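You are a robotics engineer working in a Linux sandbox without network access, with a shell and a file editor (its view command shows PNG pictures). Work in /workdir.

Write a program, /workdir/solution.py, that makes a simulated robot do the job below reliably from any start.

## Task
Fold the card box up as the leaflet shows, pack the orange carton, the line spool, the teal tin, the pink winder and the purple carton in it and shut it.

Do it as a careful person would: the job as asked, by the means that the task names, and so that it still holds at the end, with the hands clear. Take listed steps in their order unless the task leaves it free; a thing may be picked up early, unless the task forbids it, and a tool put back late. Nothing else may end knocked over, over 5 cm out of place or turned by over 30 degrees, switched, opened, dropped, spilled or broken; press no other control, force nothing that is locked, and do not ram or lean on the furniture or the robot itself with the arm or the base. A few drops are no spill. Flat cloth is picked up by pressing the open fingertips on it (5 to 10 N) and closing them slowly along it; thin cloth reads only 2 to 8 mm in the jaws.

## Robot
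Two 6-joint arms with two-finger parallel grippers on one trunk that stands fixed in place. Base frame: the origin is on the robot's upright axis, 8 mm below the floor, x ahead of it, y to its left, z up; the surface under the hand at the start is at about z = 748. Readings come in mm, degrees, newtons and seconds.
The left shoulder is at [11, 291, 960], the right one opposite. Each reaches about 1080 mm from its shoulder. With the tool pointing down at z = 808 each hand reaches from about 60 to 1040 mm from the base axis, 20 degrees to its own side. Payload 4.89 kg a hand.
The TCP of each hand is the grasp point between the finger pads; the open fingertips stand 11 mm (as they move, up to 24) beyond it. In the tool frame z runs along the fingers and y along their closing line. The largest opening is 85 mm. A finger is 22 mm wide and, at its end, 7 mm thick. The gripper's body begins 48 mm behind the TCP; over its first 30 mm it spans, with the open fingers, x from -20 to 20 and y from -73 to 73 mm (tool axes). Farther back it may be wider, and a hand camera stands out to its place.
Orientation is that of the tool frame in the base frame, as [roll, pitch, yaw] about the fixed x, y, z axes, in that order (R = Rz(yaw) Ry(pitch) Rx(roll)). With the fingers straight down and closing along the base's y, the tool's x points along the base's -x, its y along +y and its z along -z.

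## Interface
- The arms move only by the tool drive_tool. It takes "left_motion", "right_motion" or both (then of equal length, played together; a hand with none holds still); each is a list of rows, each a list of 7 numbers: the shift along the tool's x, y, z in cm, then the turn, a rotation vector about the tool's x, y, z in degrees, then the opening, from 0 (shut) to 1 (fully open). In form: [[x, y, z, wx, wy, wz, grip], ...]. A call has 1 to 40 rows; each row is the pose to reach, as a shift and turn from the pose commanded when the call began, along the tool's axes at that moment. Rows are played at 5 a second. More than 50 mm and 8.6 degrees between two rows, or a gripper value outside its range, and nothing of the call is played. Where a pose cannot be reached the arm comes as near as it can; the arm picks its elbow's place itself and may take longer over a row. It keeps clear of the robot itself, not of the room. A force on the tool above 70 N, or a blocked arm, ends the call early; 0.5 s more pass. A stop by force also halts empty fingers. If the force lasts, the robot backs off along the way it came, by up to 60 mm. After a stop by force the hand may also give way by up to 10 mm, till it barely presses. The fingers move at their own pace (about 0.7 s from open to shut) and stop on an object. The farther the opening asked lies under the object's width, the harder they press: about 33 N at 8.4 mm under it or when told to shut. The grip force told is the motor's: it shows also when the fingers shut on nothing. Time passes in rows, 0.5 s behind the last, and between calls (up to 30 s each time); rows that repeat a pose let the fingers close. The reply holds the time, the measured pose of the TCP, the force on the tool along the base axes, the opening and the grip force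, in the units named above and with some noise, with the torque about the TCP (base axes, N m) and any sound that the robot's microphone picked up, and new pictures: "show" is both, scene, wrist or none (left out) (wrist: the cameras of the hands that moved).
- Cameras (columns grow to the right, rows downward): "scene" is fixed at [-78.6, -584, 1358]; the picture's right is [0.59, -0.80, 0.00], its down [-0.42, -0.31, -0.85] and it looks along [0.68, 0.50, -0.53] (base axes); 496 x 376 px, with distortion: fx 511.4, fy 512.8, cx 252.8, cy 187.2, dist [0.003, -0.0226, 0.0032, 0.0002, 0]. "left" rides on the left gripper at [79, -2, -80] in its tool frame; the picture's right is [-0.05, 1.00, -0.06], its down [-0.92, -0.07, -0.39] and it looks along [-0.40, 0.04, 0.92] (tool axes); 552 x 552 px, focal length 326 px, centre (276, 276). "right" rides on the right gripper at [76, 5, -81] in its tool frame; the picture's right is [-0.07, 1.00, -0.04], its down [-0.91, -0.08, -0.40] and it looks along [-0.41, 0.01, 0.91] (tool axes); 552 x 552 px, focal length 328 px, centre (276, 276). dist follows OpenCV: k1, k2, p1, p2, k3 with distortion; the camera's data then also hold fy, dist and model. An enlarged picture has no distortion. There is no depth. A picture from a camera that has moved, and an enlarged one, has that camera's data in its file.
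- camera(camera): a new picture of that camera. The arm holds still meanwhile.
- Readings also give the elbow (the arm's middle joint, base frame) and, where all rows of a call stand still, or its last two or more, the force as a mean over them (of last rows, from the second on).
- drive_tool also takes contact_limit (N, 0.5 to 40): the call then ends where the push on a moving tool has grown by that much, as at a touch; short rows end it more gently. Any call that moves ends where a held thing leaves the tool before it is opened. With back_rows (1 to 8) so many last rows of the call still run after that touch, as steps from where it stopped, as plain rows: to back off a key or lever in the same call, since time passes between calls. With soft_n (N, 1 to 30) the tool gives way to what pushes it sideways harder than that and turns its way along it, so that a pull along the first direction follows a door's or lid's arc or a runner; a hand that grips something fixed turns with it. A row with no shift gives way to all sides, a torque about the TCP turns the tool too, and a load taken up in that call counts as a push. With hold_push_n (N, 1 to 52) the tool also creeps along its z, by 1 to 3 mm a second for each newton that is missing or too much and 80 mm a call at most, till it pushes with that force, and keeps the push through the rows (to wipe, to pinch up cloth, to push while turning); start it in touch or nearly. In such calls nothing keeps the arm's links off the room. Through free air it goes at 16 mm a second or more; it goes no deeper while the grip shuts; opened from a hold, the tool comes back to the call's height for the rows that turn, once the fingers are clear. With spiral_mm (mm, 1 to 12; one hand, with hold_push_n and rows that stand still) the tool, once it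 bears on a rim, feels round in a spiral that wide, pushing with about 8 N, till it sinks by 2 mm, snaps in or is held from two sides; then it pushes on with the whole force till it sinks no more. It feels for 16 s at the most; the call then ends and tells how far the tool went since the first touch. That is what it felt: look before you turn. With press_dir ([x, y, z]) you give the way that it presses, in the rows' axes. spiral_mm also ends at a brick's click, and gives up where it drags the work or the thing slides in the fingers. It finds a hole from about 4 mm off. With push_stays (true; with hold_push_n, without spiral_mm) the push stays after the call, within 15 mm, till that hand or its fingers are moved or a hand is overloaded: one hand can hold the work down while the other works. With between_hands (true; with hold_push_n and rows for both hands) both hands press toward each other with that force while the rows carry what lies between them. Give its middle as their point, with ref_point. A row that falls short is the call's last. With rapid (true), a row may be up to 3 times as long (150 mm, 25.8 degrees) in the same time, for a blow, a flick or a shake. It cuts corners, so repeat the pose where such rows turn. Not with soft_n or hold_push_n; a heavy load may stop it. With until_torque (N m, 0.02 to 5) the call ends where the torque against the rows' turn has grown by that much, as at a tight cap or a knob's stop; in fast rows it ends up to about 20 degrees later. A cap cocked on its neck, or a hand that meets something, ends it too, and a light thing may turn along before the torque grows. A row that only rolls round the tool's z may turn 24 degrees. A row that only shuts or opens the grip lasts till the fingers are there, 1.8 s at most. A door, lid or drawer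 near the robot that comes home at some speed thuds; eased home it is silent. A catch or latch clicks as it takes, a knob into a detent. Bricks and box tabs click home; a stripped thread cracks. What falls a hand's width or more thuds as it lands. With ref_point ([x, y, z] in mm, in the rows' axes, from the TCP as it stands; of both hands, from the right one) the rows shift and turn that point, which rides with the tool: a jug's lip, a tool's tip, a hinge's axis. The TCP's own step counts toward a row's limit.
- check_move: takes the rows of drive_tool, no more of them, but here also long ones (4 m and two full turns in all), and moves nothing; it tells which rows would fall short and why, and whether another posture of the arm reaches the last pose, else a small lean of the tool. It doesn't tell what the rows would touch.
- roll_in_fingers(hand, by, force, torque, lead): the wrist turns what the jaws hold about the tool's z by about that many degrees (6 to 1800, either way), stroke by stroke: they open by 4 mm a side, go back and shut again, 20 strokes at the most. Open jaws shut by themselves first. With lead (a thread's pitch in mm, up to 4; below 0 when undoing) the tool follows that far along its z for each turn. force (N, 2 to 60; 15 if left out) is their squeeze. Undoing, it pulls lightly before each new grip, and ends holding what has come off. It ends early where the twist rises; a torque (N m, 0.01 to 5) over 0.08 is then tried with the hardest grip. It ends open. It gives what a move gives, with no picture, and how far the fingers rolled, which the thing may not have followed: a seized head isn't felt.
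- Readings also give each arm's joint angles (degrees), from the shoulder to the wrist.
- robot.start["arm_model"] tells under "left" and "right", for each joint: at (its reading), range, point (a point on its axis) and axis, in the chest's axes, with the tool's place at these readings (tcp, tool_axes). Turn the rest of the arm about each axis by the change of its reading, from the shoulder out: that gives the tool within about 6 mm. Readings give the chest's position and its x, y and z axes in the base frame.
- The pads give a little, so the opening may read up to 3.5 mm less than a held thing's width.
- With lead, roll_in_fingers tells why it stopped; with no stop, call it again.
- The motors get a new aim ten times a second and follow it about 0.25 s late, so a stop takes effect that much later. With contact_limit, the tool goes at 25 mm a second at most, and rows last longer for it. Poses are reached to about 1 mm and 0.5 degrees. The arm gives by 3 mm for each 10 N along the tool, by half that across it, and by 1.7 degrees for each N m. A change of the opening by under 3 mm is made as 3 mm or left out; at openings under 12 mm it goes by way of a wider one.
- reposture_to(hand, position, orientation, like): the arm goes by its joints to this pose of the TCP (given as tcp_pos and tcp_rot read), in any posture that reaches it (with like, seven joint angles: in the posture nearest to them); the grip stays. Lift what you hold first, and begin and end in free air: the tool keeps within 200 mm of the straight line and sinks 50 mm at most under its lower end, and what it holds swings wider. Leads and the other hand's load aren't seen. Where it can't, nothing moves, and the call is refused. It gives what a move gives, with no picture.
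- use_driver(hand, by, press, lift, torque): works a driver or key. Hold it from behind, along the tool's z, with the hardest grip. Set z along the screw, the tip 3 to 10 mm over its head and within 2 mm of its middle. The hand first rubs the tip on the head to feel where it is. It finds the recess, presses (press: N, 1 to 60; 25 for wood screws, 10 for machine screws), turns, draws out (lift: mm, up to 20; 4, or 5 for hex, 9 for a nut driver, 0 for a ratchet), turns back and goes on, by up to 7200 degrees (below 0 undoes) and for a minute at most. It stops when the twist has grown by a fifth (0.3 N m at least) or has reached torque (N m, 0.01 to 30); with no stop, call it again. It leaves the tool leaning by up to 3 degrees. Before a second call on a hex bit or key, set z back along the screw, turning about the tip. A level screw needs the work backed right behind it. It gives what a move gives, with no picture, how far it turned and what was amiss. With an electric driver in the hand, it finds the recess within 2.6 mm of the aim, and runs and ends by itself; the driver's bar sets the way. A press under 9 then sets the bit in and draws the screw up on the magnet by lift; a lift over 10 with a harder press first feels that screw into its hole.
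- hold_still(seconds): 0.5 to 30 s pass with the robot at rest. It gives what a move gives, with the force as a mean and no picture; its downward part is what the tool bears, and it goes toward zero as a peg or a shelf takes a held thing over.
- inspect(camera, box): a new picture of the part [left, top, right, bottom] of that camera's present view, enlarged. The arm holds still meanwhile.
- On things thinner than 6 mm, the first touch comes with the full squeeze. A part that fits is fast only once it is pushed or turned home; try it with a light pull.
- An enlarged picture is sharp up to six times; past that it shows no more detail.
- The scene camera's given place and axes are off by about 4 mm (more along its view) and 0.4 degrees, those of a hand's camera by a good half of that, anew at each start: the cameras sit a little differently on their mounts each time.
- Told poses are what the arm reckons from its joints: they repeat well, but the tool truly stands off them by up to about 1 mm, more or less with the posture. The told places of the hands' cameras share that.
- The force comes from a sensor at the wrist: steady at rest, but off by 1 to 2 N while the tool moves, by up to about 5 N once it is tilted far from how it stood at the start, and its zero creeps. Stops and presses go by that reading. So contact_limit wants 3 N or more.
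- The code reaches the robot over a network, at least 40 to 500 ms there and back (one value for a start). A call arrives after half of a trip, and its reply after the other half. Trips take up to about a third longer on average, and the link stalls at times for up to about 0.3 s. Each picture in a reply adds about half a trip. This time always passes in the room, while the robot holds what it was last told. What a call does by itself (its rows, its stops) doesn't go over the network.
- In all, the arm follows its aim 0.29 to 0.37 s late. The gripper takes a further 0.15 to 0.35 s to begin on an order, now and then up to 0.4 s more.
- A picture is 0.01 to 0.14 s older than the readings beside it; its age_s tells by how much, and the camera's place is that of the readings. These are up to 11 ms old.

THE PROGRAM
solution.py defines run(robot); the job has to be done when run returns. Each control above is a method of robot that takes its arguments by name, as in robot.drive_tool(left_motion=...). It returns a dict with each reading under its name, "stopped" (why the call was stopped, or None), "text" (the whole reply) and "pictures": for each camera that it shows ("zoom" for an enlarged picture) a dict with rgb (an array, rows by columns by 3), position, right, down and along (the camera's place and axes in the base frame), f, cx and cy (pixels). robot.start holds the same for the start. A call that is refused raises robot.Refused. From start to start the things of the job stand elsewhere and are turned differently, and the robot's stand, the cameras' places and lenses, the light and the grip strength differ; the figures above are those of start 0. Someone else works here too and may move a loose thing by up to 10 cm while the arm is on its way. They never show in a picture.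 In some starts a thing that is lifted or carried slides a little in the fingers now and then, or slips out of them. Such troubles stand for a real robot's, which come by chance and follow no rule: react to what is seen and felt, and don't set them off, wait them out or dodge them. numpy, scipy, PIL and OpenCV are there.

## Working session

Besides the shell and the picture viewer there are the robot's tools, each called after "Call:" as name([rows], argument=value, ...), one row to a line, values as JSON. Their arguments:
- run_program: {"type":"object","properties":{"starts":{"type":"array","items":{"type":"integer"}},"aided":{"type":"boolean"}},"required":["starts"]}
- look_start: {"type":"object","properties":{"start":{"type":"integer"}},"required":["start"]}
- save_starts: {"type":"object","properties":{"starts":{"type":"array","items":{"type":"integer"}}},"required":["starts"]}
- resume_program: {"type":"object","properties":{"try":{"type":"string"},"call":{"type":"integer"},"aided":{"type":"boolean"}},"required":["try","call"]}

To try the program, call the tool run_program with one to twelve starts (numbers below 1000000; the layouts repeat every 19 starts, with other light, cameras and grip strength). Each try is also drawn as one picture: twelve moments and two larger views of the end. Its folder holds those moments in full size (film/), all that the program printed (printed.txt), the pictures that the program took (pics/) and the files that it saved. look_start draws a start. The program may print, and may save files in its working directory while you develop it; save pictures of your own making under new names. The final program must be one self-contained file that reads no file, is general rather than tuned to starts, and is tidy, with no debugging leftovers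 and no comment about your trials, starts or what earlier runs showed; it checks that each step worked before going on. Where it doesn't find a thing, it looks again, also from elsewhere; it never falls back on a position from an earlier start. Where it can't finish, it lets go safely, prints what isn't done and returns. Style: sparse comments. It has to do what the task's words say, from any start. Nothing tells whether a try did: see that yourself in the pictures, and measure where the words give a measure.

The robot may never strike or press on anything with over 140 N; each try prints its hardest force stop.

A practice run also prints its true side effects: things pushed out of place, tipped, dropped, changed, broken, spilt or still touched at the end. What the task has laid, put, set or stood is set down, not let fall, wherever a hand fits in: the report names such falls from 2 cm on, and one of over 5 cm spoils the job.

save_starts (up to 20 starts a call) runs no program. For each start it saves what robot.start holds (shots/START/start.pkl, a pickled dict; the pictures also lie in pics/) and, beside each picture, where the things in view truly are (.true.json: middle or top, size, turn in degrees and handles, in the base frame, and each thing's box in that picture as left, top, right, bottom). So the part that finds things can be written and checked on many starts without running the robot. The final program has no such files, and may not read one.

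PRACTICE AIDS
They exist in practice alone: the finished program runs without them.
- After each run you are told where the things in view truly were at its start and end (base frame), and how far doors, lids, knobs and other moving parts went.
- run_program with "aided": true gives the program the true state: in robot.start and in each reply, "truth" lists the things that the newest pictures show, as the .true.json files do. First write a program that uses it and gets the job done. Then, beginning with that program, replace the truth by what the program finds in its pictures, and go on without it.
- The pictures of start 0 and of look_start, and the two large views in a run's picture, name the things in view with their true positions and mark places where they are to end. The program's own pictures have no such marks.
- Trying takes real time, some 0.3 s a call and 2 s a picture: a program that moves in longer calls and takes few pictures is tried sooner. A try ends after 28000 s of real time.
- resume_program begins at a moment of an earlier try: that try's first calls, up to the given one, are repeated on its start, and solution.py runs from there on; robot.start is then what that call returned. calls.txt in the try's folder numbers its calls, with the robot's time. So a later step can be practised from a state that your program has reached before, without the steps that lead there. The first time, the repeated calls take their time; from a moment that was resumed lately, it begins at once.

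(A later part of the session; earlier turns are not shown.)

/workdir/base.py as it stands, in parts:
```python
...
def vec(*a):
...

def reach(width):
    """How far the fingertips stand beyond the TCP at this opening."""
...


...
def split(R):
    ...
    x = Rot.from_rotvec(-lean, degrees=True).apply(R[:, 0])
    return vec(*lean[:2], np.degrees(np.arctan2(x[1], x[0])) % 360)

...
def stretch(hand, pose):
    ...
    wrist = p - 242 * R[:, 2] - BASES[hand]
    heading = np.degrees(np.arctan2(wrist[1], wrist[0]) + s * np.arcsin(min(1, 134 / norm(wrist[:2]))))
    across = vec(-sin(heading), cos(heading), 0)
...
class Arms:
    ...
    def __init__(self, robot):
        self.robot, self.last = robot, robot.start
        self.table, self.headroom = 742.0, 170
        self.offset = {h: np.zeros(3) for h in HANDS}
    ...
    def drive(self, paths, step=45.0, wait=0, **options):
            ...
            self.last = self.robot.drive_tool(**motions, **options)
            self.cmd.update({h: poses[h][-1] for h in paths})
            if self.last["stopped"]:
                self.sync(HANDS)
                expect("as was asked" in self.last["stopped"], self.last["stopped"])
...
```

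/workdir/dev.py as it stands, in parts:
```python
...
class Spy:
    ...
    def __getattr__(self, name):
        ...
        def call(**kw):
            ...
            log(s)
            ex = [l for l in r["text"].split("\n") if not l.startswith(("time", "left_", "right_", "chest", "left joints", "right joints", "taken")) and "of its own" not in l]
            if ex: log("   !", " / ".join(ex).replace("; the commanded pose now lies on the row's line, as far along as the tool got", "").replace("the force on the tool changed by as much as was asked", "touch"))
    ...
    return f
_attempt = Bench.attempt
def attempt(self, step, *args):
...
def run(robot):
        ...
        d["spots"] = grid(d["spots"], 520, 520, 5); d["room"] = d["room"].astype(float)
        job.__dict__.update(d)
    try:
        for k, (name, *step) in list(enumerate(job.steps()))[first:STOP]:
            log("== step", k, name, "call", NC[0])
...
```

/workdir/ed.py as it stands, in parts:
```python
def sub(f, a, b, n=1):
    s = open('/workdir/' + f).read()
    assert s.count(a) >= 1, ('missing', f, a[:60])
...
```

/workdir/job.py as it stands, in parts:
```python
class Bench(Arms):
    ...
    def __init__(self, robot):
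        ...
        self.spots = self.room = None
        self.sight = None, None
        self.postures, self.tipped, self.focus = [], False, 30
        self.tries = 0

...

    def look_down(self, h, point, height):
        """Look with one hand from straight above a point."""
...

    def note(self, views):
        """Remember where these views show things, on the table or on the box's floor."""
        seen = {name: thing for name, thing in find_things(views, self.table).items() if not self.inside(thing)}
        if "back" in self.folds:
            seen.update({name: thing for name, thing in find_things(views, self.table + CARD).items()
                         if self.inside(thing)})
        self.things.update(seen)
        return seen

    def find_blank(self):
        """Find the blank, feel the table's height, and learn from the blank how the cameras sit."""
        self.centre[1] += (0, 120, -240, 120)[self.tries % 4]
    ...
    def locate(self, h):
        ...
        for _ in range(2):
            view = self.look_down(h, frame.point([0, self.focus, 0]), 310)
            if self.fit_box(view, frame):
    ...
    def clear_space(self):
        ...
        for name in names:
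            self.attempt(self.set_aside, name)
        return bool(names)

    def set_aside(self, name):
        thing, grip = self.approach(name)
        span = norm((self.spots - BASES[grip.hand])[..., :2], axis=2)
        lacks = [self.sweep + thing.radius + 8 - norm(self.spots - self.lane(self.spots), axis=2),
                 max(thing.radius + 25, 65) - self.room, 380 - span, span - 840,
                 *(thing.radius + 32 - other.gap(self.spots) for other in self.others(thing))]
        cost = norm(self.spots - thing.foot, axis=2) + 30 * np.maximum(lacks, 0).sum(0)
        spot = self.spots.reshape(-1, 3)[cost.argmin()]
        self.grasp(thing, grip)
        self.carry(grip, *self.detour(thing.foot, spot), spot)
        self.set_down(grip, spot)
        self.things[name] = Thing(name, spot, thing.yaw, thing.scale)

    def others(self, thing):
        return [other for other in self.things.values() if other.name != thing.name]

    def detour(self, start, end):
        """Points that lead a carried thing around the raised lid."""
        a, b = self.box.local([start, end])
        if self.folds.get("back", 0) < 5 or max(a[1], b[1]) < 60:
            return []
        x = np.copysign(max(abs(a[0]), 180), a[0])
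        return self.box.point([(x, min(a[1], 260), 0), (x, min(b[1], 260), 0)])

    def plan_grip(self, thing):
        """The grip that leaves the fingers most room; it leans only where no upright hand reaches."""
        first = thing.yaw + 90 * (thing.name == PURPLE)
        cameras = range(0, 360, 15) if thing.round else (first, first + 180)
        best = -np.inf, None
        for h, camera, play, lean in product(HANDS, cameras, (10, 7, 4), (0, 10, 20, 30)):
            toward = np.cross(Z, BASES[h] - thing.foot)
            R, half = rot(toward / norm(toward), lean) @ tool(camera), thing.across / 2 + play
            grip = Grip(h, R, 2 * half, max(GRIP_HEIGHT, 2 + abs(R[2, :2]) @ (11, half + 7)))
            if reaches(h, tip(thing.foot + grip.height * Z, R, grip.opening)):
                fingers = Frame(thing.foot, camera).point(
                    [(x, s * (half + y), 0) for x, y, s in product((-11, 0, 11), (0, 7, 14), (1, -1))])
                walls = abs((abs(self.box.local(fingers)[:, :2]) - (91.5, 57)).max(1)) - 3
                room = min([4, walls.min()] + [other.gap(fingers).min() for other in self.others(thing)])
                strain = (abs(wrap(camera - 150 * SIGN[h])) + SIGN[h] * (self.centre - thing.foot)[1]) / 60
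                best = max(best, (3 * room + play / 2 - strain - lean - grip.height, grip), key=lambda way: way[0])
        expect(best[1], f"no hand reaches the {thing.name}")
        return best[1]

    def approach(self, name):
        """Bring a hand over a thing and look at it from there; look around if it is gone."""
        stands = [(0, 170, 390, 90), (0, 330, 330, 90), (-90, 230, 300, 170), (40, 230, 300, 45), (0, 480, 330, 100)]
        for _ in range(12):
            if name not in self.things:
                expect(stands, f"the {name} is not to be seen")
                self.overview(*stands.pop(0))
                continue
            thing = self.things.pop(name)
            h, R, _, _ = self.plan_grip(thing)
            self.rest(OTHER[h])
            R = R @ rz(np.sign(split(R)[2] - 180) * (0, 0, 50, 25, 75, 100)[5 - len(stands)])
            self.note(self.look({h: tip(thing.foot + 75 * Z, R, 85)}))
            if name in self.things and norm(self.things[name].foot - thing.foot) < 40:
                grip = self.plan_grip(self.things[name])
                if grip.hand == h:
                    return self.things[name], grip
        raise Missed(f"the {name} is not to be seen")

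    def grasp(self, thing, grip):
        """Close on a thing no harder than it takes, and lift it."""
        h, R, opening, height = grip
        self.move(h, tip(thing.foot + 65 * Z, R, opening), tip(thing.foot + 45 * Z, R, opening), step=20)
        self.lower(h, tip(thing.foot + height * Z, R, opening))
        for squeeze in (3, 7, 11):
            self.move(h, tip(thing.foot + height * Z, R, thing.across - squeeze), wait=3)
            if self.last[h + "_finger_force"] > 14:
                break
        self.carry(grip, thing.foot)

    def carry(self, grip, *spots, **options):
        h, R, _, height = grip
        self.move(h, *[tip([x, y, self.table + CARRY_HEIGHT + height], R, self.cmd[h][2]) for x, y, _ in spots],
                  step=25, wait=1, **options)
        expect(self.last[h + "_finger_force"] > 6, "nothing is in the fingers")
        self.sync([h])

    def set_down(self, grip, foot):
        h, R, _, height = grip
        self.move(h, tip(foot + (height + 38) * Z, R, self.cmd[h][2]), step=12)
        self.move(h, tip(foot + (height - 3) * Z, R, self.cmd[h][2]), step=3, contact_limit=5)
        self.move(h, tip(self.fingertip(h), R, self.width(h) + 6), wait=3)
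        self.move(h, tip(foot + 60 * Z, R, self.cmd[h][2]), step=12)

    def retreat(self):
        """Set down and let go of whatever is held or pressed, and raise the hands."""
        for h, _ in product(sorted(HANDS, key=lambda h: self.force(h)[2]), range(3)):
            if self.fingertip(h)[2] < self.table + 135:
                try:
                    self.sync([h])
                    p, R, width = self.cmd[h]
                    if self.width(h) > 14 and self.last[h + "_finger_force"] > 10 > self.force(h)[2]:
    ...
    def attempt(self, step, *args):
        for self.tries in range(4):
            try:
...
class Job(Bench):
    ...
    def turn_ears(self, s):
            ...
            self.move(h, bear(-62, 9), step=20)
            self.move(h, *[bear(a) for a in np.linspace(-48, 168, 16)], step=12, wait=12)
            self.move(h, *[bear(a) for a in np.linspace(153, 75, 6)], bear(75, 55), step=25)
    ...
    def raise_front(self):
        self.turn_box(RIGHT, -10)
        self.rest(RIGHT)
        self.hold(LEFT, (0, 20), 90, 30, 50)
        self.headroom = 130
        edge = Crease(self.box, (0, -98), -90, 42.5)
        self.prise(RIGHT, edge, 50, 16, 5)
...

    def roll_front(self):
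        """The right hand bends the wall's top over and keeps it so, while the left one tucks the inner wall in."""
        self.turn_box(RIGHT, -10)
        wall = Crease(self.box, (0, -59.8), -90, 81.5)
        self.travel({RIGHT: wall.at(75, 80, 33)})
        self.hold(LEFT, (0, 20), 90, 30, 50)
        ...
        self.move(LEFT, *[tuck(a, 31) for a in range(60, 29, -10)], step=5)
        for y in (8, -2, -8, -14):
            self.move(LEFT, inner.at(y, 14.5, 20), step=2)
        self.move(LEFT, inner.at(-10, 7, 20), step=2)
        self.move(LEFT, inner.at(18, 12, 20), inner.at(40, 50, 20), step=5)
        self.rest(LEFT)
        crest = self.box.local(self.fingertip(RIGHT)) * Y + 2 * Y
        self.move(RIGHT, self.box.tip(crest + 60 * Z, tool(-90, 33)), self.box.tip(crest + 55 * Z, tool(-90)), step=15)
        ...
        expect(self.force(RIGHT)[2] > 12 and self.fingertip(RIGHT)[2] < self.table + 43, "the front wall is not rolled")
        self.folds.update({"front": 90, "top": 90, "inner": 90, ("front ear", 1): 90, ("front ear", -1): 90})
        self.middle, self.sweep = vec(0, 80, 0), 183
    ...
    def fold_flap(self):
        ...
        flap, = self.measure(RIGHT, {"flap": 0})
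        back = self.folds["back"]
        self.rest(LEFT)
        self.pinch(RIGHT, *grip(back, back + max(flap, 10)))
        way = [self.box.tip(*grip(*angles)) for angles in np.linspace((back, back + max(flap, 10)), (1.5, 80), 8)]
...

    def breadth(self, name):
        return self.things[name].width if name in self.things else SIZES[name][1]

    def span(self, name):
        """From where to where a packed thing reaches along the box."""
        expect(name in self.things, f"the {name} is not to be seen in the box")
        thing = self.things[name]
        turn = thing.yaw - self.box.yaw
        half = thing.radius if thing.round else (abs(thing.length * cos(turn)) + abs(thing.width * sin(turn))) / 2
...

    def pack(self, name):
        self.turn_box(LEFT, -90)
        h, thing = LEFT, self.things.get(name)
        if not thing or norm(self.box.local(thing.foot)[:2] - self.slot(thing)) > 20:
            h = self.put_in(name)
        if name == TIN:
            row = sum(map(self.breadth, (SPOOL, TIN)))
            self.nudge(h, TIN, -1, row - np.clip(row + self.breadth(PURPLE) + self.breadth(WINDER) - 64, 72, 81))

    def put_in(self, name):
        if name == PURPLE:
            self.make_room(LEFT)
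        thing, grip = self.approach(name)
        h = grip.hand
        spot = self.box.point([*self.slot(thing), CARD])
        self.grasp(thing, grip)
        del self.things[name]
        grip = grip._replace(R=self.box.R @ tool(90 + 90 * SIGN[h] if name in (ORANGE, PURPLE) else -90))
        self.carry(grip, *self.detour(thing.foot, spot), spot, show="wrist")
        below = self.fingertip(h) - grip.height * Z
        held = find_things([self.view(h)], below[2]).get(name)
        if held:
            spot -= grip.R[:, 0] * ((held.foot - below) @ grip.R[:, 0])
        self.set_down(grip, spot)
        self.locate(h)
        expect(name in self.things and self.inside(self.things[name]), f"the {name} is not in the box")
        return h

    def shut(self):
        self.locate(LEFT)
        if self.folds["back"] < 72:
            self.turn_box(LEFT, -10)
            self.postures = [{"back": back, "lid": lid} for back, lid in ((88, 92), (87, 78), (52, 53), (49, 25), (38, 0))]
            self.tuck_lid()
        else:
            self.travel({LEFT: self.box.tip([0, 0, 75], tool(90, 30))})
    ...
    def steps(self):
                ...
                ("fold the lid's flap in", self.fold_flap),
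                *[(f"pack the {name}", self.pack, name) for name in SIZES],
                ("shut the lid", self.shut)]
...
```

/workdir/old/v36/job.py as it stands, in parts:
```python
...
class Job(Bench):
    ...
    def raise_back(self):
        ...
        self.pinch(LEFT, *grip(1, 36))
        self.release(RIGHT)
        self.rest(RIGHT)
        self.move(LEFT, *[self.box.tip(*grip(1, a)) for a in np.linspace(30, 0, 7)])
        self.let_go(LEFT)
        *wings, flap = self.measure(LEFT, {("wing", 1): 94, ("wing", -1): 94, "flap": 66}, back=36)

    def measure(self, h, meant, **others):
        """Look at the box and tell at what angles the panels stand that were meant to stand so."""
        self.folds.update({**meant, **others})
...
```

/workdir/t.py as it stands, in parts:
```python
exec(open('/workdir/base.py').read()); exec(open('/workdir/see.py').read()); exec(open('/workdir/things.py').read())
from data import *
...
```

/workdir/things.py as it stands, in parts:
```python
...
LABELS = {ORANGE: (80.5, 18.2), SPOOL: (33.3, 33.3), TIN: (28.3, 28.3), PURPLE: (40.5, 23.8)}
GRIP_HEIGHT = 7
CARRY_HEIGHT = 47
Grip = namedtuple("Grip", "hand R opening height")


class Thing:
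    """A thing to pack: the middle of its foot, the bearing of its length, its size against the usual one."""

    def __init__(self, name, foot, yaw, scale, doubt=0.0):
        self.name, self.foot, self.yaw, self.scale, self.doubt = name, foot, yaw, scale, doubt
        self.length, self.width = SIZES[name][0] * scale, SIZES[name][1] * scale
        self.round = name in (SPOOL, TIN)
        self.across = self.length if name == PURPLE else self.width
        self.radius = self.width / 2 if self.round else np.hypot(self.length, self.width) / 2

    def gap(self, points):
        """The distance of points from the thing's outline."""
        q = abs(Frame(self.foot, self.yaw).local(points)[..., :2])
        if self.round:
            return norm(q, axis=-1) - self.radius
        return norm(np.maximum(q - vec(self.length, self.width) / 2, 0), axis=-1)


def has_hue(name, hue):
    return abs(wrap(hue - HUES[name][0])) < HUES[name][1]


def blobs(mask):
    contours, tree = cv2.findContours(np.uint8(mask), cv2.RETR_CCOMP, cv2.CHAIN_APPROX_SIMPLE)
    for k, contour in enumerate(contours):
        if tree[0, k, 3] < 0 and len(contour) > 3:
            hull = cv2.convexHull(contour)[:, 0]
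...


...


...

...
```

```bash
cd /workdir && mkdir -p old/v39 && cp base.py see.py things.py job.py dev.py old/v39/ && cat > /tmp/e.py <<'E'
import sys; sys.path.insert(0,'/workdir')
from ed import *
# ---- base
sub('base.py','''def reach(width):''','''def bearing_of(v):
    return np.degrees(np.arctan2(v[1], v[0]))


def reach(width):''')
sub('base.py','np.degrees(np.arctan2(x[1], x[0])) % 360','bearing_of(x) % 360')
sub('base.py','np.degrees(np.arctan2(wrist[1], wrist[0]) + s * np.arcsin(min(1, 134 / norm(wrist[:2]))))','bearing_of(wrist) + s * np.degrees(np.arcsin(min(1, 134 / norm(wrist[:2]))))')
sub('base.py','self.table, self.headroom = 742.0, 170','self.table, self.headroom, self.clicked = 742.0, 170, False')
sub('base.py','''            self.cmd.update({h: poses[h][-1] for h in paths})
''','''            self.cmd.update({h: poses[h][-1] for h in paths})
            self.clicked |= "click" in self.last["text"]
''')
# ---- things
s=open('/workdir/things.py').read()
a=s.index('GRIP_HEIGHT = 7'); b=s.index('def has_hue')
s=s[:a]+'''CARRY_HEIGHT = 47
Grip = namedtuple("Grip", "hand R across opening height room")


def solid(name, scale):
    """Points that span a thing, about its middle."""
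    rim = [(cos(a), sin(a)) for a in range(0, 360, 15)] if name in (SPOOL, TIN) else product((1, -1), (1, -1))
    return np.array([(x, y, z) for x, y in rim for z in (1, -1)]) * SIZES[name] * scale / 2


class Thing:
    """A thing that lies flat: the middle of its foot, the bearing of its length, its size against the usual one."""

    def __init__(self, name, foot, yaw, scale, doubt=0.0):
        self.name, self.foot, self.yaw, self.scale, self.doubt = name, foot, yaw, scale, doubt
        self.length, self.width, self.height = vec(*SIZES[name]) * scale
        self.round, self.waist = name in (SPOOL, TIN), 7
        self.radius = self.width / 2 if self.round else np.hypot(self.length, self.width) / 2

    def holds(self):
        """The ways to take it: the camera's bearing, the width between the fingers, and a drawback."""
        turns = range(0, 360, 15) if self.round else (90, 270) if self.name == PURPLE else (0, 180)
        return [(self.yaw + turn, self.length if self.name == PURPLE else self.width, 0) for turn in turns]

    def gap(self, points):
        """The distance of points from the thing's outline."""
        q = abs(Frame(self.foot, self.yaw).local(points)[..., :2])
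        if self.round:
            return norm(q, axis=-1) - self.radius
        q = q - vec(self.length, self.width) / 2
        return norm(np.maximum(q, 0), axis=-1) + np.minimum(q.max(-1), 0)


class Askew(Thing):
    """A thing in any posture."""

    def __init__(self, name, middle, axes, scale, doubt):
        self.axes, self.points = axes, solid(name, scale) @ axes.T
        depth = self.points[:, 2].max()
        super().__init__(name, middle - depth * Z, bearing_of(axes[:, 0]), scale, doubt)
        self.top, self.waist = middle[2] + depth, depth - 3

    def holds(self):
        lines = [rz(bearing_of(self.axes[:, 2]) + a) @ X for a in range(0, 180, 15)] if self.round else self.axes.T
        holds = []
        for line, turn in product(lines, (90, 270)):
            across, on_faces = np.ptp(self.points @ rz(bearing_of(line))[:, 0]), abs(line @ self.axes[:, 2])
            slant = min(on_faces, np.sqrt(abs(1 - on_faces ** 2))) if self.round else abs(line[2])
            if across < 77 and slant < 0.75:
                holds.append((bearing_of(line) + turn, across, 30 * slant + 10 * on_faces))
        return holds


def finger_spots(camera, opening):
    """Where the fingers stand around the grasp point, seen from above."""
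    spots = [(x, s * (opening / 2 + y), 0) for x, y, s in product((-11, 0, 11), (0, 6, 12), (1, -1))]
    return spots @ rz(camera).T


'''+s[b:]
open('/workdir/things.py','w').write(s)
method('things.py','by_colour','''
def greenness(view):
    return np.float32(np.log(cv2.blur(view.rgb, (5, 5)) + 4.0) @ [-0.5, 1, -0.5])


def outlines(view, name, z):
    """The outlines of the patches that have a thing's colour, by three standards of strictness."""
    hue, saturation, value = cv2.split(cv2.cvtColor(np.float32(view.rgb), cv2.COLOR_RGB2HSV))
    if name == SPOOL:
        green = greenness(view)
        grey = (green < np.percentile(green, 75) - 0.055) & (cv2.blur(saturation, (3, 3)) < 0.4)
        table = np.median(value[green > np.percentile(green, 60)])
        masks = [cv2.morphologyEx(np.uint8(grey & (value < table * most)), cv2.MORPH_OPEN, np.ones((5, 5), np.uint8))
                 for most in (0.7, 0.85, 1.0)]
    else:
        masks = [np.uint8(has_hue(name, hue) & (saturation > least + 0.2 * (name == TIN)) & (saturation * value > 18))
                 for least in (0.22, 0.35, 0.5)]
    bridge = int(7 * view.f / max(view.eye[2] - z, 100)) * 2 + 1 if name == WINDER else 5
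    for mask in masks:
        yield from blobs(cv2.morphologyEx(mask, cv2.MORPH_CLOSE, np.ones((bridge, bridge), np.uint8)))


def by_colour(view, z):
    """Things told by their coloured outline."""
    for name in (ORANGE, WINDER, PURPLE):
        length, width, height = SIZES[name]
        for hull in outlines(view, name, z):
            top, bottom = view.ground(hull, z + height), view.ground(hull, z)
            area, foot = cv2.intersectConvexConvex(np.float32(top[:, :2]), np.float32(bottom[:, :2]))
            if area > 0.5 * length * width and view.sees(top).all():
                centre, a, b, yaw = rectangle(foot[:, 0])
                doubt = norm([(a / length - 1) / 0.25, (b - width * a / length) / 7, (1 - area / (a * b)) / 0.3])
                yield Thing(name, vec(*centre, z), yaw, a / length, doubt)
''')
sub('things.py','view.sample(np.float32(np.log(cv2.blur(view.rgb, (5, 5)) + 4.0) @ [-0.5, 1, -0.5]), points)','view.sample(greenness(view), points)')
sub('things.py','''def table_map(''','''def patches(view, name, z):
    """The places and outlines of the patches that could be a thing in some posture."""
    length, width, height = SIZES[name]
    for hull in outlines(view, name, z):
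        edge = view.ground(hull, z + 20)
        centre, a, b, _ = rectangle(edge)
        if 0.8 * width < a < 1.35 * norm(SIZES[name]) and 0.6 * height < b < 1.4 * np.hypot(width, height) \\
                and view.sees(edge).all():
            yield vec(*centre, z + 20), hull


def fit_solid(views, name, near, scale):
    """A thing's posture from its outline in several views; None if they do not show it near this point."""
    rays = np.array([(cos(a), sin(a)) for a in range(0, 360, 10)]).T
    extents = [[(hull @ rays).max(0) for place, hull in patches(view, name, near[2] - 20) if norm(place - near) < 45]
               for view in views]
    seen = [(view, np.median(extent, axis=0)) for view, extent in zip(views, extents) if extent]
    if len(seen) < 2:
        return None
    points = solid(name, scale)

    def residuals(x):
        placed = Rot.from_rotvec(x[3:], degrees=True).apply(points) + x[:3]
        return np.concatenate([(view.project(placed) @ rays).max(0) - extent for view, extent in seen])

    starts = Rot.from_euler("xyz", list(product((-60, 0, 60), (-50, 0, 50), (0, 60, 120))), degrees=True)
    fit = min((least_squares(residuals, np.r_[near, turn], loss="soft_l1", max_nfev=30)
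               for turn in starts.as_rotvec(degrees=True)), key=lambda fit: fit.cost)
    doubt = np.mean(abs(fit.fun)) / 2
    return Askew(name, fit.x[:3], rot(fit.x[3:], 1), scale, doubt) if doubt < 1 else None


def table_map(''')
sub('things.py','count, patches, stats, _ = cv2.connectedComponentsWithStats(1 - free)\n    free[stats[patches,','_, islands, stats, _ = cv2.connectedComponentsWithStats(1 - free)\n    free[stats[islands,')
# ---- job
sub('job.py','''        self.sight = None, None
        self.postures''','''        self.sight = None, None
        self.lost, self.scales, self.held = {}, {}, None
        self.postures''')
method('job.py','rest','''
    def rest(self, *hands, aside=280, height=170):
        goals = {h: tip(self.centre + vec(-40, aside * SIGN[h], height), tool(110 * SIGN[h])) for h in hands}
        goals = {h: drawn_in(h, goal) for h, goal in goals.items() if norm(goal[0] - self.cmd[h][0]) > 20}
        if goals:
            self.travel(goals)
''')
sub('job.py','''        back = self.folds["back"]
        self.rest(LEFT)
''','''        back = self.folds["back"]
        self.rest(LEFT, aside=400, height=300)
''')
method('job.py','look_down','''
    def look_down(self, h, point, height, shifts=((0, 0),)):
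        """Look with one hand from straight above a point, or shifted from there along the tool's axes."""
        self.rest(OTHER[h])
        axes = [tool(camera * SIGN[h], -15) for camera in np.roll((130, 170, 210, 250, 90), -self.tries)]
        poses = [(point + height * Z - R @ vec(78, 0, -80), R, 85) for R in axes]
        p, R, width = min(poses, key=lambda pose: max(stretch(h, pose), 790))
        return [self.look({h: (p + R[:, :2] @ shift * (1, 1, 0), R, width)})[0] for shift in shifts]
''')
sub('job.py','view = self.look_down(','view, = self.look_down(')
method('job.py','note','''
    def note(self, views):
        """Remember where these views show things, on the table or on the box's floor."""
        seen = {name: thing for name, thing in find_things(views, self.table).items() if not self.inside(thing)}
        if "back" in self.folds:
            seen.update({name: thing for name, thing in find_things(views, self.table + CARD).items()
                         if self.inside(thing)})
        self.things.update(seen)
        for name, thing in seen.items():
            self.scales.setdefault(name, thing.scale)
''')
method('job.py','set_aside','''
    def set_aside(self, name):
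        thing, grip = self.approach(name)
        spot = self.free_spot(thing, grip.hand, self.sweep + 8)
        self.grasp(thing, grip)
        self.carry(grip, *self.detour(thing.foot, spot), spot)
        self.set_down(grip, spot)
        self.things[name] = Thing(name, spot, thing.yaw, thing.scale)

    def free_spot(self, thing, h, margin):
        """The nearest place on the bare table that leaves this margin around the box's middle."""
        span = norm((self.spots - BASES[h])[..., :2], axis=2)
        lacks = [margin + thing.radius - norm(self.spots - self.lane(self.spots), axis=2),
                 max(thing.radius + 25, 65) - self.room, 380 - span, span - 840,
                 *(thing.radius + 32 - other.gap(self.spots) for other in self.others(thing))]
        cost = norm(self.spots - thing.foot, axis=2) + 30 * np.maximum(lacks, 0).sum(0)
        return self.spots.reshape(-1, 3)[cost.argmin()]

    def glances(self, h, place):
        """Views for a search: first from above where a thing was last, then from all around."""
        if place is not None:
            yield self.look_down(h, place, 310)
        for stand in (0, 170, 390, 90), (0, 330, 330, 90), (-90, 230, 300, 170), (40, 230, 300, 45), (0, 480, 330, 100):
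            yield self.overview(*stand)

    def nearer_hand(self, point):
        return min(HANDS, key=lambda h: norm(point - BASES[h]))

    def seek(self, name):
        """Find a thing in whatever posture, and measure that from three sides."""
        last = vec(*self.lost.get(name, self.box.o)[:2], self.table)
        tried = []
        for views in self.glances(self.nearer_hand(last), last):
            places = [thing.foot + 20 * Z for thing in find_things(views, self.table).values() if thing.name == name]
            places += sorted((place for view in views for place, _ in patches(view, name, self.table)),
                             key=lambda place: norm(place - last))
            for place in places:
                distances = norm(self.spots - place, axis=2)
                if (self.room * (distances < 35)).any() and all(norm(place - other) > 30 for other in tried):
                    tried.append(place)
                    close = self.look_down(self.nearer_hand(place), place, 235, ((0, 80), (-90, 0), (0, -80)))
                    thing = fit_solid(close, name, place, self.scales.get(name, 1))
                    thing = thing or find_things(close, self.table).get(name)
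                    if thing:
                        return thing
        raise Missed(f"the {name} is not to be seen")

    def recover(self, name):
        """Find a thing again; if it leans or stands on edge, lay it flat on the table."""
        for _ in range(4):
            found = self.seek(name)
            thing = self.things[name] = Thing(name, vec(*found.foot[:2], self.table), found.yaw, found.scale)
            thing.foot[2] += CARD * self.inside(thing)
            if isinstance(found, Askew):
                if name == ORANGE and abs(found.axes[2, 1]) > 0.7:
                    thing.width, thing.height = thing.height, thing.width
                if found.top > thing.foot[2] + thing.height + 8:
                    self.lay_flat(found)
                    continue
            self.lost.pop(name, None)
            return thing
        raise Missed(f"the {name} does not lie flat")

    def lay_flat(self, thing):
        grip = self.hover(thing)
        h, R = grip.hand, grip.R
        spot = self.free_spot(thing, h, self.sweep + 8)
        face = thing.axes[:, 2] @ R
        lean = np.clip(wrap(np.degrees(np.arctan2(face[0], face[2])), 180), -38, 38) * (abs(face[1]) < 0.7)
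        level = min((tool(camera * SIGN[h], lean) for camera in range(45, 290, 20)),
                    key=lambda R: abs(stretch(h, tip(spot, R)) - 450))
        depth = (thing.points @ R @ level[2]).max()
        self.grasp(thing, grip)
        self.carry(grip, *self.detour(thing.foot, spot), spot)
        self.carry(grip._replace(R=level), spot)
        self.set_down(grip._replace(R=level, height=depth - 6), spot)
        self.lost[thing.name] = spot
''')
sub('job.py','''        if place is not None:
            yield self.look_down(h, place, 310)
''','''        yield self.look_down(h, place, 310)
''')
method('job.py','detour','''
    def detour(self, start, end):
        """Points that lead a carried thing around the box, once its lid is raised."""
        a, b = self.box.local([start, end])
        if not self.postures or max(a[1], b[1]) < -100:
            return []
        side = np.copysign(1, max(a[0], b[0], key=abs) if b[1] > -100 else a[0])
        return self.box.point([(side * max(side * p[0], 165), min(p[1], 260), 0) for p in (a, b)])
''')
method('job.py','plan_grip','''
    def plan_grip(self, thing):
        """The grip that leaves the fingers most room; it leans only where no upright hand reaches."""
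        best = -np.inf, None
        for h, (camera, across, drawback), play, lean in product(HANDS, thing.holds(), (10, 7, 4), (0, 10, 20, 30)):
            toward = np.cross(Z, BASES[h] - thing.foot)
            R, opening = rot(toward / norm(toward), lean) @ tool(camera), min(across + 2 * play, 85)
            height = max(thing.waist, 2 + abs(R[2, :2]) @ (11, opening / 2 + 7))
            if reaches(h, tip(thing.foot + height * Z, R, opening)):
                room = self.room_at(thing.foot + height * Z + finger_spots(camera, opening), thing, self.inside(thing))
                strain = (abs(wrap(camera - 150 * SIGN[h])) + SIGN[h] * (self.centre - thing.foot)[1]) / 60
                merit = 3 * room + play / 2 - strain - lean - height - drawback
                best = max(best, (merit, Grip(h, R, across, opening, height, room)), key=lambda way: way[0])
        expect(best[1], f"no hand reaches the {thing.name}")
        return best[1]

    def room_at(self, points, thing, inside):
        """How clear sets of points are of the box's walls and the other things, up to what is enough."""
        x, y, z = np.moveaxis(self.box.local(points), -1, 0)
        if inside:
            walls = np.minimum.reduce([90 - abs(x), 52 + y, np.clip(46 - abs(x), 54 - y, 66 - y)])
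        else:
            walls = np.maximum(abs(x) - 94, abs(y) - 61)
        gaps = [np.maximum(other.gap(points), z - 25) for other in self.others(thing)]
        return np.minimum(np.min([np.maximum(walls, z - 41), *gaps], axis=(0, -1)), 4)

    def hover(self, thing):
        grip = self.plan_grip(thing)
        self.rest(OTHER[grip.hand])
        self.look({grip.hand: tip(thing.foot + (grip.height + 68) * Z, grip.R, 85)})
        return grip
''')
method('job.py','approach','''
    def approach(self, name):
        """Bring a hand over a thing and look at it from there; look around if it is gone."""
        for _ in range(5):
            if name in self.lost or name not in self.things:
                thing = self.recover(name)
                return thing, self.hover(thing)
            h = self.hover(self.things[name]).hand
            before = self.things.pop(name).foot
            self.note([self.view(h)])
            thing = self.things.get(name)
            if not thing:
                self.lost[name] = before
            elif norm(thing.foot - before) < 40:
                grip, self.scales[name] = self.plan_grip(thing), thing.scale
                return thing, grip if grip.hand == h else self.hover(thing)
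        raise Missed(f"the {name} does not stay in one place")
''')
method('job.py','grasp','''
    def grasp(self, thing, grip):
        """Close on a thing no harder than it takes, and lift it."""
        h, R, point = grip.hand, grip.R, thing.foot + grip.height * Z
        self.lost[thing.name] = thing.foot
        self.move(h, tip(point + 58 * Z, R, grip.opening), tip(point + 38 * Z, R, grip.opening), step=20)
        self.lower(h, tip(point, R, grip.opening))
        for squeeze in range(3, 16, 4):
            self.move(h, tip(point, R, grip.across - squeeze), wait=3)
            if self.last[h + "_finger_force"] > 14:
                break
        self.held = thing.name, h
        self.carry(grip, thing.foot)
''')
method('job.py','carry','''
    def carry(self, grip, *spots, **options):
        h, z = grip.hand, self.table + CARRY_HEIGHT + grip.height
        self.move(h, *[tip([x, y, z], grip.R, self.cmd[h][2]) for x, y, _ in spots], step=25, wait=1, **options)
        expect(self.last[h + "_finger_force"] > 6, "nothing is in the fingers")
        self.sync([h])
''')
method('job.py','set_down','''
    def set_down(self, grip, foot):
        """Lower the held thing till it bears and let go. If that is too high, its posture counts as unknown."""
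        h, R, point = grip.hand, grip.R, foot + grip.height * Z
        self.move(h, tip(point + 38 * Z, R, self.cmd[h][2]), step=12)
        self.move(h, tip(point - 3 * Z, R, self.cmd[h][2]), step=3, contact_limit=5)
        self.lost[self.held[0]] = foot
        if self.fingertip(h)[2] < point[2] + 5:
            del self.lost[self.held[0]]
        self.things.pop(self.held[0], None)
        self.held = None
        self.move(h, tip(self.fingertip(h), R, self.width(h) + 6), wait=3)
        self.move(h, tip(point + 53 * Z, R, self.cmd[h][2]), step=12)
''')
sub('job.py','''raise the hands."""
''','''raise the hands."""
        if self.held:
            self.lost[self.held[0]], self.held = self.fingertip(self.held[1]), None
''')
sub('job.py','self.move(h, *[bear(a) for a in np.linspace(-48, 168, 16)], step=12, wait=12)','''# The fingers rise on the way, to lift the ear over the slot in the floor.
            self.move(h, *[bear(a, np.interp(a, (55, 112, 160), (5, 16, 7))) for a in np.linspace(-48, 168, 16)],
                      step=12, wait=12)''')
sub('job.py','''        for y in (8, -2, -8, -14):
            self.move(LEFT, inner.at(y, 14.5, 20), step=2)
        self.move(LEFT, inner.at(-10, 7, 20), step=2)
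''','''        for y, z in (8, 14.5), (-2, 14.5), (-8, 14.5), (-14, 14.5), (-10, 7), (2, 12), (-16, 12), (-14, 4):
            if not self.clicked:
                self.move(LEFT, inner.at(y, z, 20), step=2)
''')
sub('job.py','''        self.turn_box(RIGHT, -10)
        wall = Crease(self.box, (0, -59.8), -90, 81.5)
''','''        wall = Crease(self.box, (0, -59.8), -90, 81.5)
''')
s=open('/workdir/job.py').read()
a=s.index("        crest = self.box.local(self.fingertip(RIGHT))"); b=s.index('        self.folds.update({"front": 90')
s=s[:a]+'''        self.release(RIGHT)

    def roll_front(self):
        if not self.clicked:
            self.turn_box(RIGHT, -10)
            self.tuck_front()
        expect(self.clicked, "the front wall's tabs do not click home")
'''+s[b:]
s=s.replace('''    def roll_front(self):
        """The right''','''    def tuck_front(self):
        """The right''')
s=s.replace('''        self.headroom = 130
''','''        self.headroom, self.clicked = 130, False
''')
open('/workdir/job.py','w').write(s)
method('job.py','breadth','''
    def breadth(self, name):
        return SIZES[name][1] * self.scales.get(name, 1)
''')
sub('job.py','''        expect(name in self.things, f"the {name} is not to be seen in the box")
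        thing = self.things[name]
''','''        thing = self.where(name)
''')
sub('job.py','''    def lay_flat(self''','''    def where(self, name):
        return self.recover(name) if name in self.lost or name not in self.things else self.things[name]

    def lay_flat(self''')
method('job.py','nudge','''
    def berth(self, thing, across):
        """A thing's slot, or the nearest place where it and the fingers fit: the spot and the camera's bearing."""
        slot, usual = vec(*self.slot(thing), CARD), 0 if thing.name in (ORANGE, PURPLE) else 90
        spots, ways = grid(slot, 140, 80, 2).reshape(-1, 3), []
        for camera in usual, 90 - usual:
            ring = solid(SPOOL, 0.04)[::2] * (1, 1, 0)
            body = ring if thing.round else ring / abs(ring).max(1, keepdims=True)
            body = body * (thing.length, thing.width, 0) / 2 @ rz(camera + 90 * (thing.name == PURPLE))
            points = spots[:, None] + np.r_[body, finger_spots(camera, across + 2)]
            room = np.minimum(self.room_at(self.box.point(points), thing, True), 51 - spots[:, 1] - body[:, 1].max())
            merit = np.minimum(room, 2) - norm(spots - slot, axis=1) / 100 - 0.3 * (camera != usual)
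            ways.append((merit.max(), camera, spots[merit.argmax()]))
        _, camera, spot = max(ways, key=lambda way: way[0])
        return spot, camera

    def nudge(self, h, name, way, to):
        """Push a packed thing along the box with shut fingers, till its near edge is there."""
        x, y = self.span(name)[int(way < 0)] - 16 * way, self.box.local(self.things[name].foot)[1]
        fingers, R = vec(x, y, 7) + finger_spots(90, 0), tool(-90)
        if (to - x) * way < 17 or self.room_at(self.box.point(fingers), self.things[name], True) < -3:
            return
        self.rest(OTHER[h])
        self.travel({h: self.box.tip([x, y, 45], R)})
        self.lower(h, self.box.tip([x, y, 7], R))
        self.move(h, self.box.tip([to - 12.5 * way, y, 7], R), step=4)
        self.move(h, self.box.tip([to - 15 * way, y, 7], R), self.box.tip([to - 15 * way, y, 50], R), step=15)
        del self.things[name]
        self.locate(h)
''')
method('job.py','pack','''
    def pack(self, name):
        h = LEFT
        self.locate(h)
        for _ in range(3):
            thing = self.where(name)
            if self.inside(thing):
                off = abs(self.box.local(thing.foot)[:2] - self.slot(thing))
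                straight = thing.round or abs(wrap(thing.yaw - self.box.yaw - 90 * (name != ORANGE), 180)) < 12
                if name in self.placed or straight and all(off < (8, 20)) or self.plan_grip(thing).room < 2:
                    break
            h = self.put_in(name)
        expect(self.inside(self.where(name)), f"the {name} is not in the box")
        if name == TIN:
            row = sum(map(self.breadth, (SPOOL, TIN)))
            self.nudge(h, TIN, -1, row - np.clip(row + self.breadth(PURPLE) + self.breadth(WINDER) - 64, 72, 81))
''')
method('job.py','put_in','''
    def put_in(self, name):
        """Bring a thing in over the front wall, so that it passes over nothing that is packed."""
        if name == PURPLE and not self.inside(self.where(name)):
            self.make_room(LEFT)
        thing, grip = self.approach(name)
        h = grip.hand
        spot, camera = self.berth(thing, grip.across)
        spot, gate = self.box.point([spot, (spot[0], -112, 0)])
        self.placed.discard(name)
        self.grasp(thing, grip)
        grip = grip._replace(R=self.box.R @ tool(-90 if camera else 90 + 90 * SIGN[h]))
        self.carry(grip, *self.detour(thing.foot, gate), gate, spot, show="wrist")
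        below = self.fingertip(h) - grip.height * Z
        held = find_things([self.view(h)], below[2]).get(name)
        if held and norm(held.foot - below) < 25:
            spot -= grip.R[:, 0] * ((held.foot - below) @ grip.R[:, 0])
        self.set_down(grip, spot)
        self.placed.add(name)
        self.locate(h)
        return h
''')
sub('job.py','self.lost, self.scales, self.held = {}, {}, None','self.lost, self.scales, self.placed, self.held = {}, {}, set(), None')
sub('job.py','''                *[(f"pack the''','''                ("turn the box for packing", self.turn_box, LEFT, -90),
                *[(f"pack the''')
sub('job.py','''        self.locate(LEFT)
        if self.folds["back"] < 72:
''','''        self.locate(LEFT)
        if self.folds["back"] < 72:
            for name in SIZES:
                if name in self.things and not self.inside(self.things[name]):
                    self.attempt(self.pack, name)
''')
sub('job.py','for self.tries in range(4):','for self.tries in range(6):')
# ---- dev
sub('dev.py','''_attempt = Bench.attempt''','''_fs = fit_solid; SOLIDS = []
def fit_solid(views, name, near, scale):
    t = _fs(views, name, near, scale); j = JOB[0]; T = TR.get(name)
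    SOLIDS.append(dict(call=NC[0], views=[v.__dict__ for v in views], name=name, near=near, scale=scale, truth=T, table=j.table, box=(j.box.o.copy(), j.box.yaw)))
    pickle.dump(SOLIDS, open("solids.pkl", "wb"))
    log("   solid", name, "true", T and (L(j.box.local(T["centre"])), T["tilt"]), "fit", t and (L(j.box.local(t.foot) + (t.waist + 3) * Z), round(np.degrees(np.arccos(abs(t.axes[2, 2])))), "top %.0f doubt %.2f" % (t.top - j.table, t.doubt)))
    return t
_carry = Bench.carry; DROPS = []
def carry(self, grip, *spots, **options):
    if DROPS and options.get("show") and self.held[0] == DROPS[0][0]:
        _, x, y, z, lean = DROPS.pop(0); h = grip.hand
        _carry(self, grip, *spots[:-1]); R = grip.R @ rot(Y, lean); w = self.cmd[h][2]
        self.move(h, tip(self.box.point([x, -112, z + 25]), grip.R, w), tip(self.box.point([x, y, z + 25]), R, w), tip(self.box.point([x, y, z]), R, w), step=20)
        self.move(h, tip(self.box.point([x, y, z]), R, w + 20), wait=3)
        self.move(h, tip(self.box.point([x, y, 120]), R, w + 20), tip(self.box.point([x, y, 120]), grip.R, w + 20))
        MISSES[0] -= 1
        raise Missed("test drop")
    return _carry(self, grip, *spots, **options)
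Bench.carry = carry
_attempt = Bench.attempt''')
sub('dev.py','''        job.__dict__.update(d)
''','''        job.__dict__.update(d)
        if "scales" not in d: job.scales = {n: t.scale for n, t in job.things.items()}
''')
sub('dev.py','''and "of its own" not in l]''','''and "of its own" not in l and not l.startswith("stops so far")]''')
E
python3 /tmp/e.py && cat > /tmp/s.py <<'E'
import sys; sys.path.insert(0,'/workdir')
from vw import *
# lean sign check
R=tool(40); up=rot(R[:,1],25)@Z; face=up@R
lean=np.clip(wrap(np.degrees(np.arctan2(face[0], face[2])), 180), -38, 38); print(lean, tool(100,lean)@face)
print(split(tool(180)@rot(Y,30)), split(tool(180,30)))
import collections; st=collections.defaultdict(lambda:[0,0,0,0])
for r in (0,1,2,4,5,6,8,9,10,11):
    for d in load(f'039_start{r}')[::2]:
        v=d['view']; z=d['B'].o[2]; seen={t['name']:t for t in d['last']['truth']}
        for n in SIZES:
            P=[p for p,_ in patches(v,n,z)]; c=vec(*d['truth'][n]['centre'])
            if n in seen and v.sees(c+solid(n,1.3)@rz(seen[n]['yaw']).T).all() and 'lid' not in d['folds']:
                st[n][0]+=1; ok=any(norm(p-c)<25 for p in P); st[n][1]+=ok
                if not ok: print('miss',r,d['call'],n,d['B'].local(c).round())
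            st[n][2]+=any(norm(p-c)>45 and norm(p-d['B'].o)<300 for p in P); st[n][3]+=1
print(dict(st))
E
python3 /tmp/s.py
```

```text
25.0 [1.72796301e-17 3.43163455e-17 1.00000000e+00]
[  0.  30. 180.] [-3.6739404e-15 -3.0000000e+01  1.8000000e+02]
miss 5 338 line spool [-51. -11.  13.]
miss 6 321 line spool [-55. -13.  12.]
miss 6 350 orange carton [-28.  28.  14.]
miss 6 350 line spool [-54. -15.  12.]
miss 6 350 teal tin [-10. -18.  13.]
miss 6 350 pink winder [62. -6. 13.]
miss 6 350 purple carton [ 28. -11.  14.]
miss 8 11 line spool [-183.   86.    9.]
miss 8 302 line spool [-47. -10.  12.]
miss 8 318 line spool [-55.  -9.  12.]
miss 8 343 line spool [-55.  -9.  12.]
miss 9 360 orange carton [-32.  30.  13.]
miss 9 360 teal tin [ -7. -12.  12.]
miss 9 360 pink winder [68. -2. 12.]
miss 9 360 purple carton [ 36. -11.  13.]
miss 11 260 line spool [-54. -12.  13.]
miss 11 284 line spool [-54. -11.  13.]
miss 11 304 line spool [-55. -12.  13.]
{'orange carton': [36, 34, 40, 129], 'line spool': [29, 19, 64, 129], 'teal tin': [28, 26, 0, 129], 'pink winder': [19, 17, 0, 129], 'purple carton': [11, 9, 0, 129]}
```

```bash
cd /workdir && cat > /tmp/s.py <<'E'
import sys; sys.path.insert(0,'/workdir')
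from vw import *
ims=[]
for r,c in ((5,338),(8,11),(8,302),(11,260),(0,250),(4,100),(9,300),(6,321)):
    d=min(load(f'039_start{r}'),key=lambda d:abs(d['call']-c)); v=d['view']; z=d['B'].o[2]; im=v.rgb[...,::-1].copy()
    for n,col in ((SPOOL,(0,255,255)),(ORANGE,(255,0,0))):
        for p,h in patches(v,n,z): cv2.polylines(im,[np.int32(h)],1,col,1)
    ims.append(im)
    g=greenness(v); val=v.rgb.max(2); T=d['truth'][SPOOL]; ring=vec(*T['centre'])+solid(SPOOL,.85)[::2][None]
    print(r,'table g %.3f v %d'%(np.percentile(g,75),np.median(val[g>np.percentile(g,60)])),'spool g %.3f'%np.median(v.sample(g,ring)),np.median(v.sample(v.rgb,ring)[0],axis=0),'floor',v.sample(v.rgb,d['B'].point([[[30,40,3]]]))[0,0])
mont(ims,'v/a.png',4,.7)
E
python3 /tmp/s.py
```

```text
5 table g 0.072 v 101 spool g -0.045 [52.5 53.  59.5] floor [155 146 154]
8 table g 0.127 v 75 spool g 0.021 [ 99.5 104.5 106. ] floor [130 136 125]
8 table g 0.126 v 102 spool g 0.021 [53.5 56.  57. ] floor [127 132 123]
11 table g 0.070 v 90 spool g -0.031 [62.5 59.5 60.5] floor [161 152 149]
0 table g 0.050 v 84 spool g 0.076 [57. 63. 59.] floor [191 175 173]
4 table g 0.155 v 87 spool g 0.022 [42.  43.5 43. ] floor [201 199 191]
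9 table g 0.152 v 76 spool g -0.018 [50.  52.  54.5] floor [140 135 133]
6 table g 0.109 v 73 spool g -0.037 [43.5 43.  46. ] floor [137 131 135]
```

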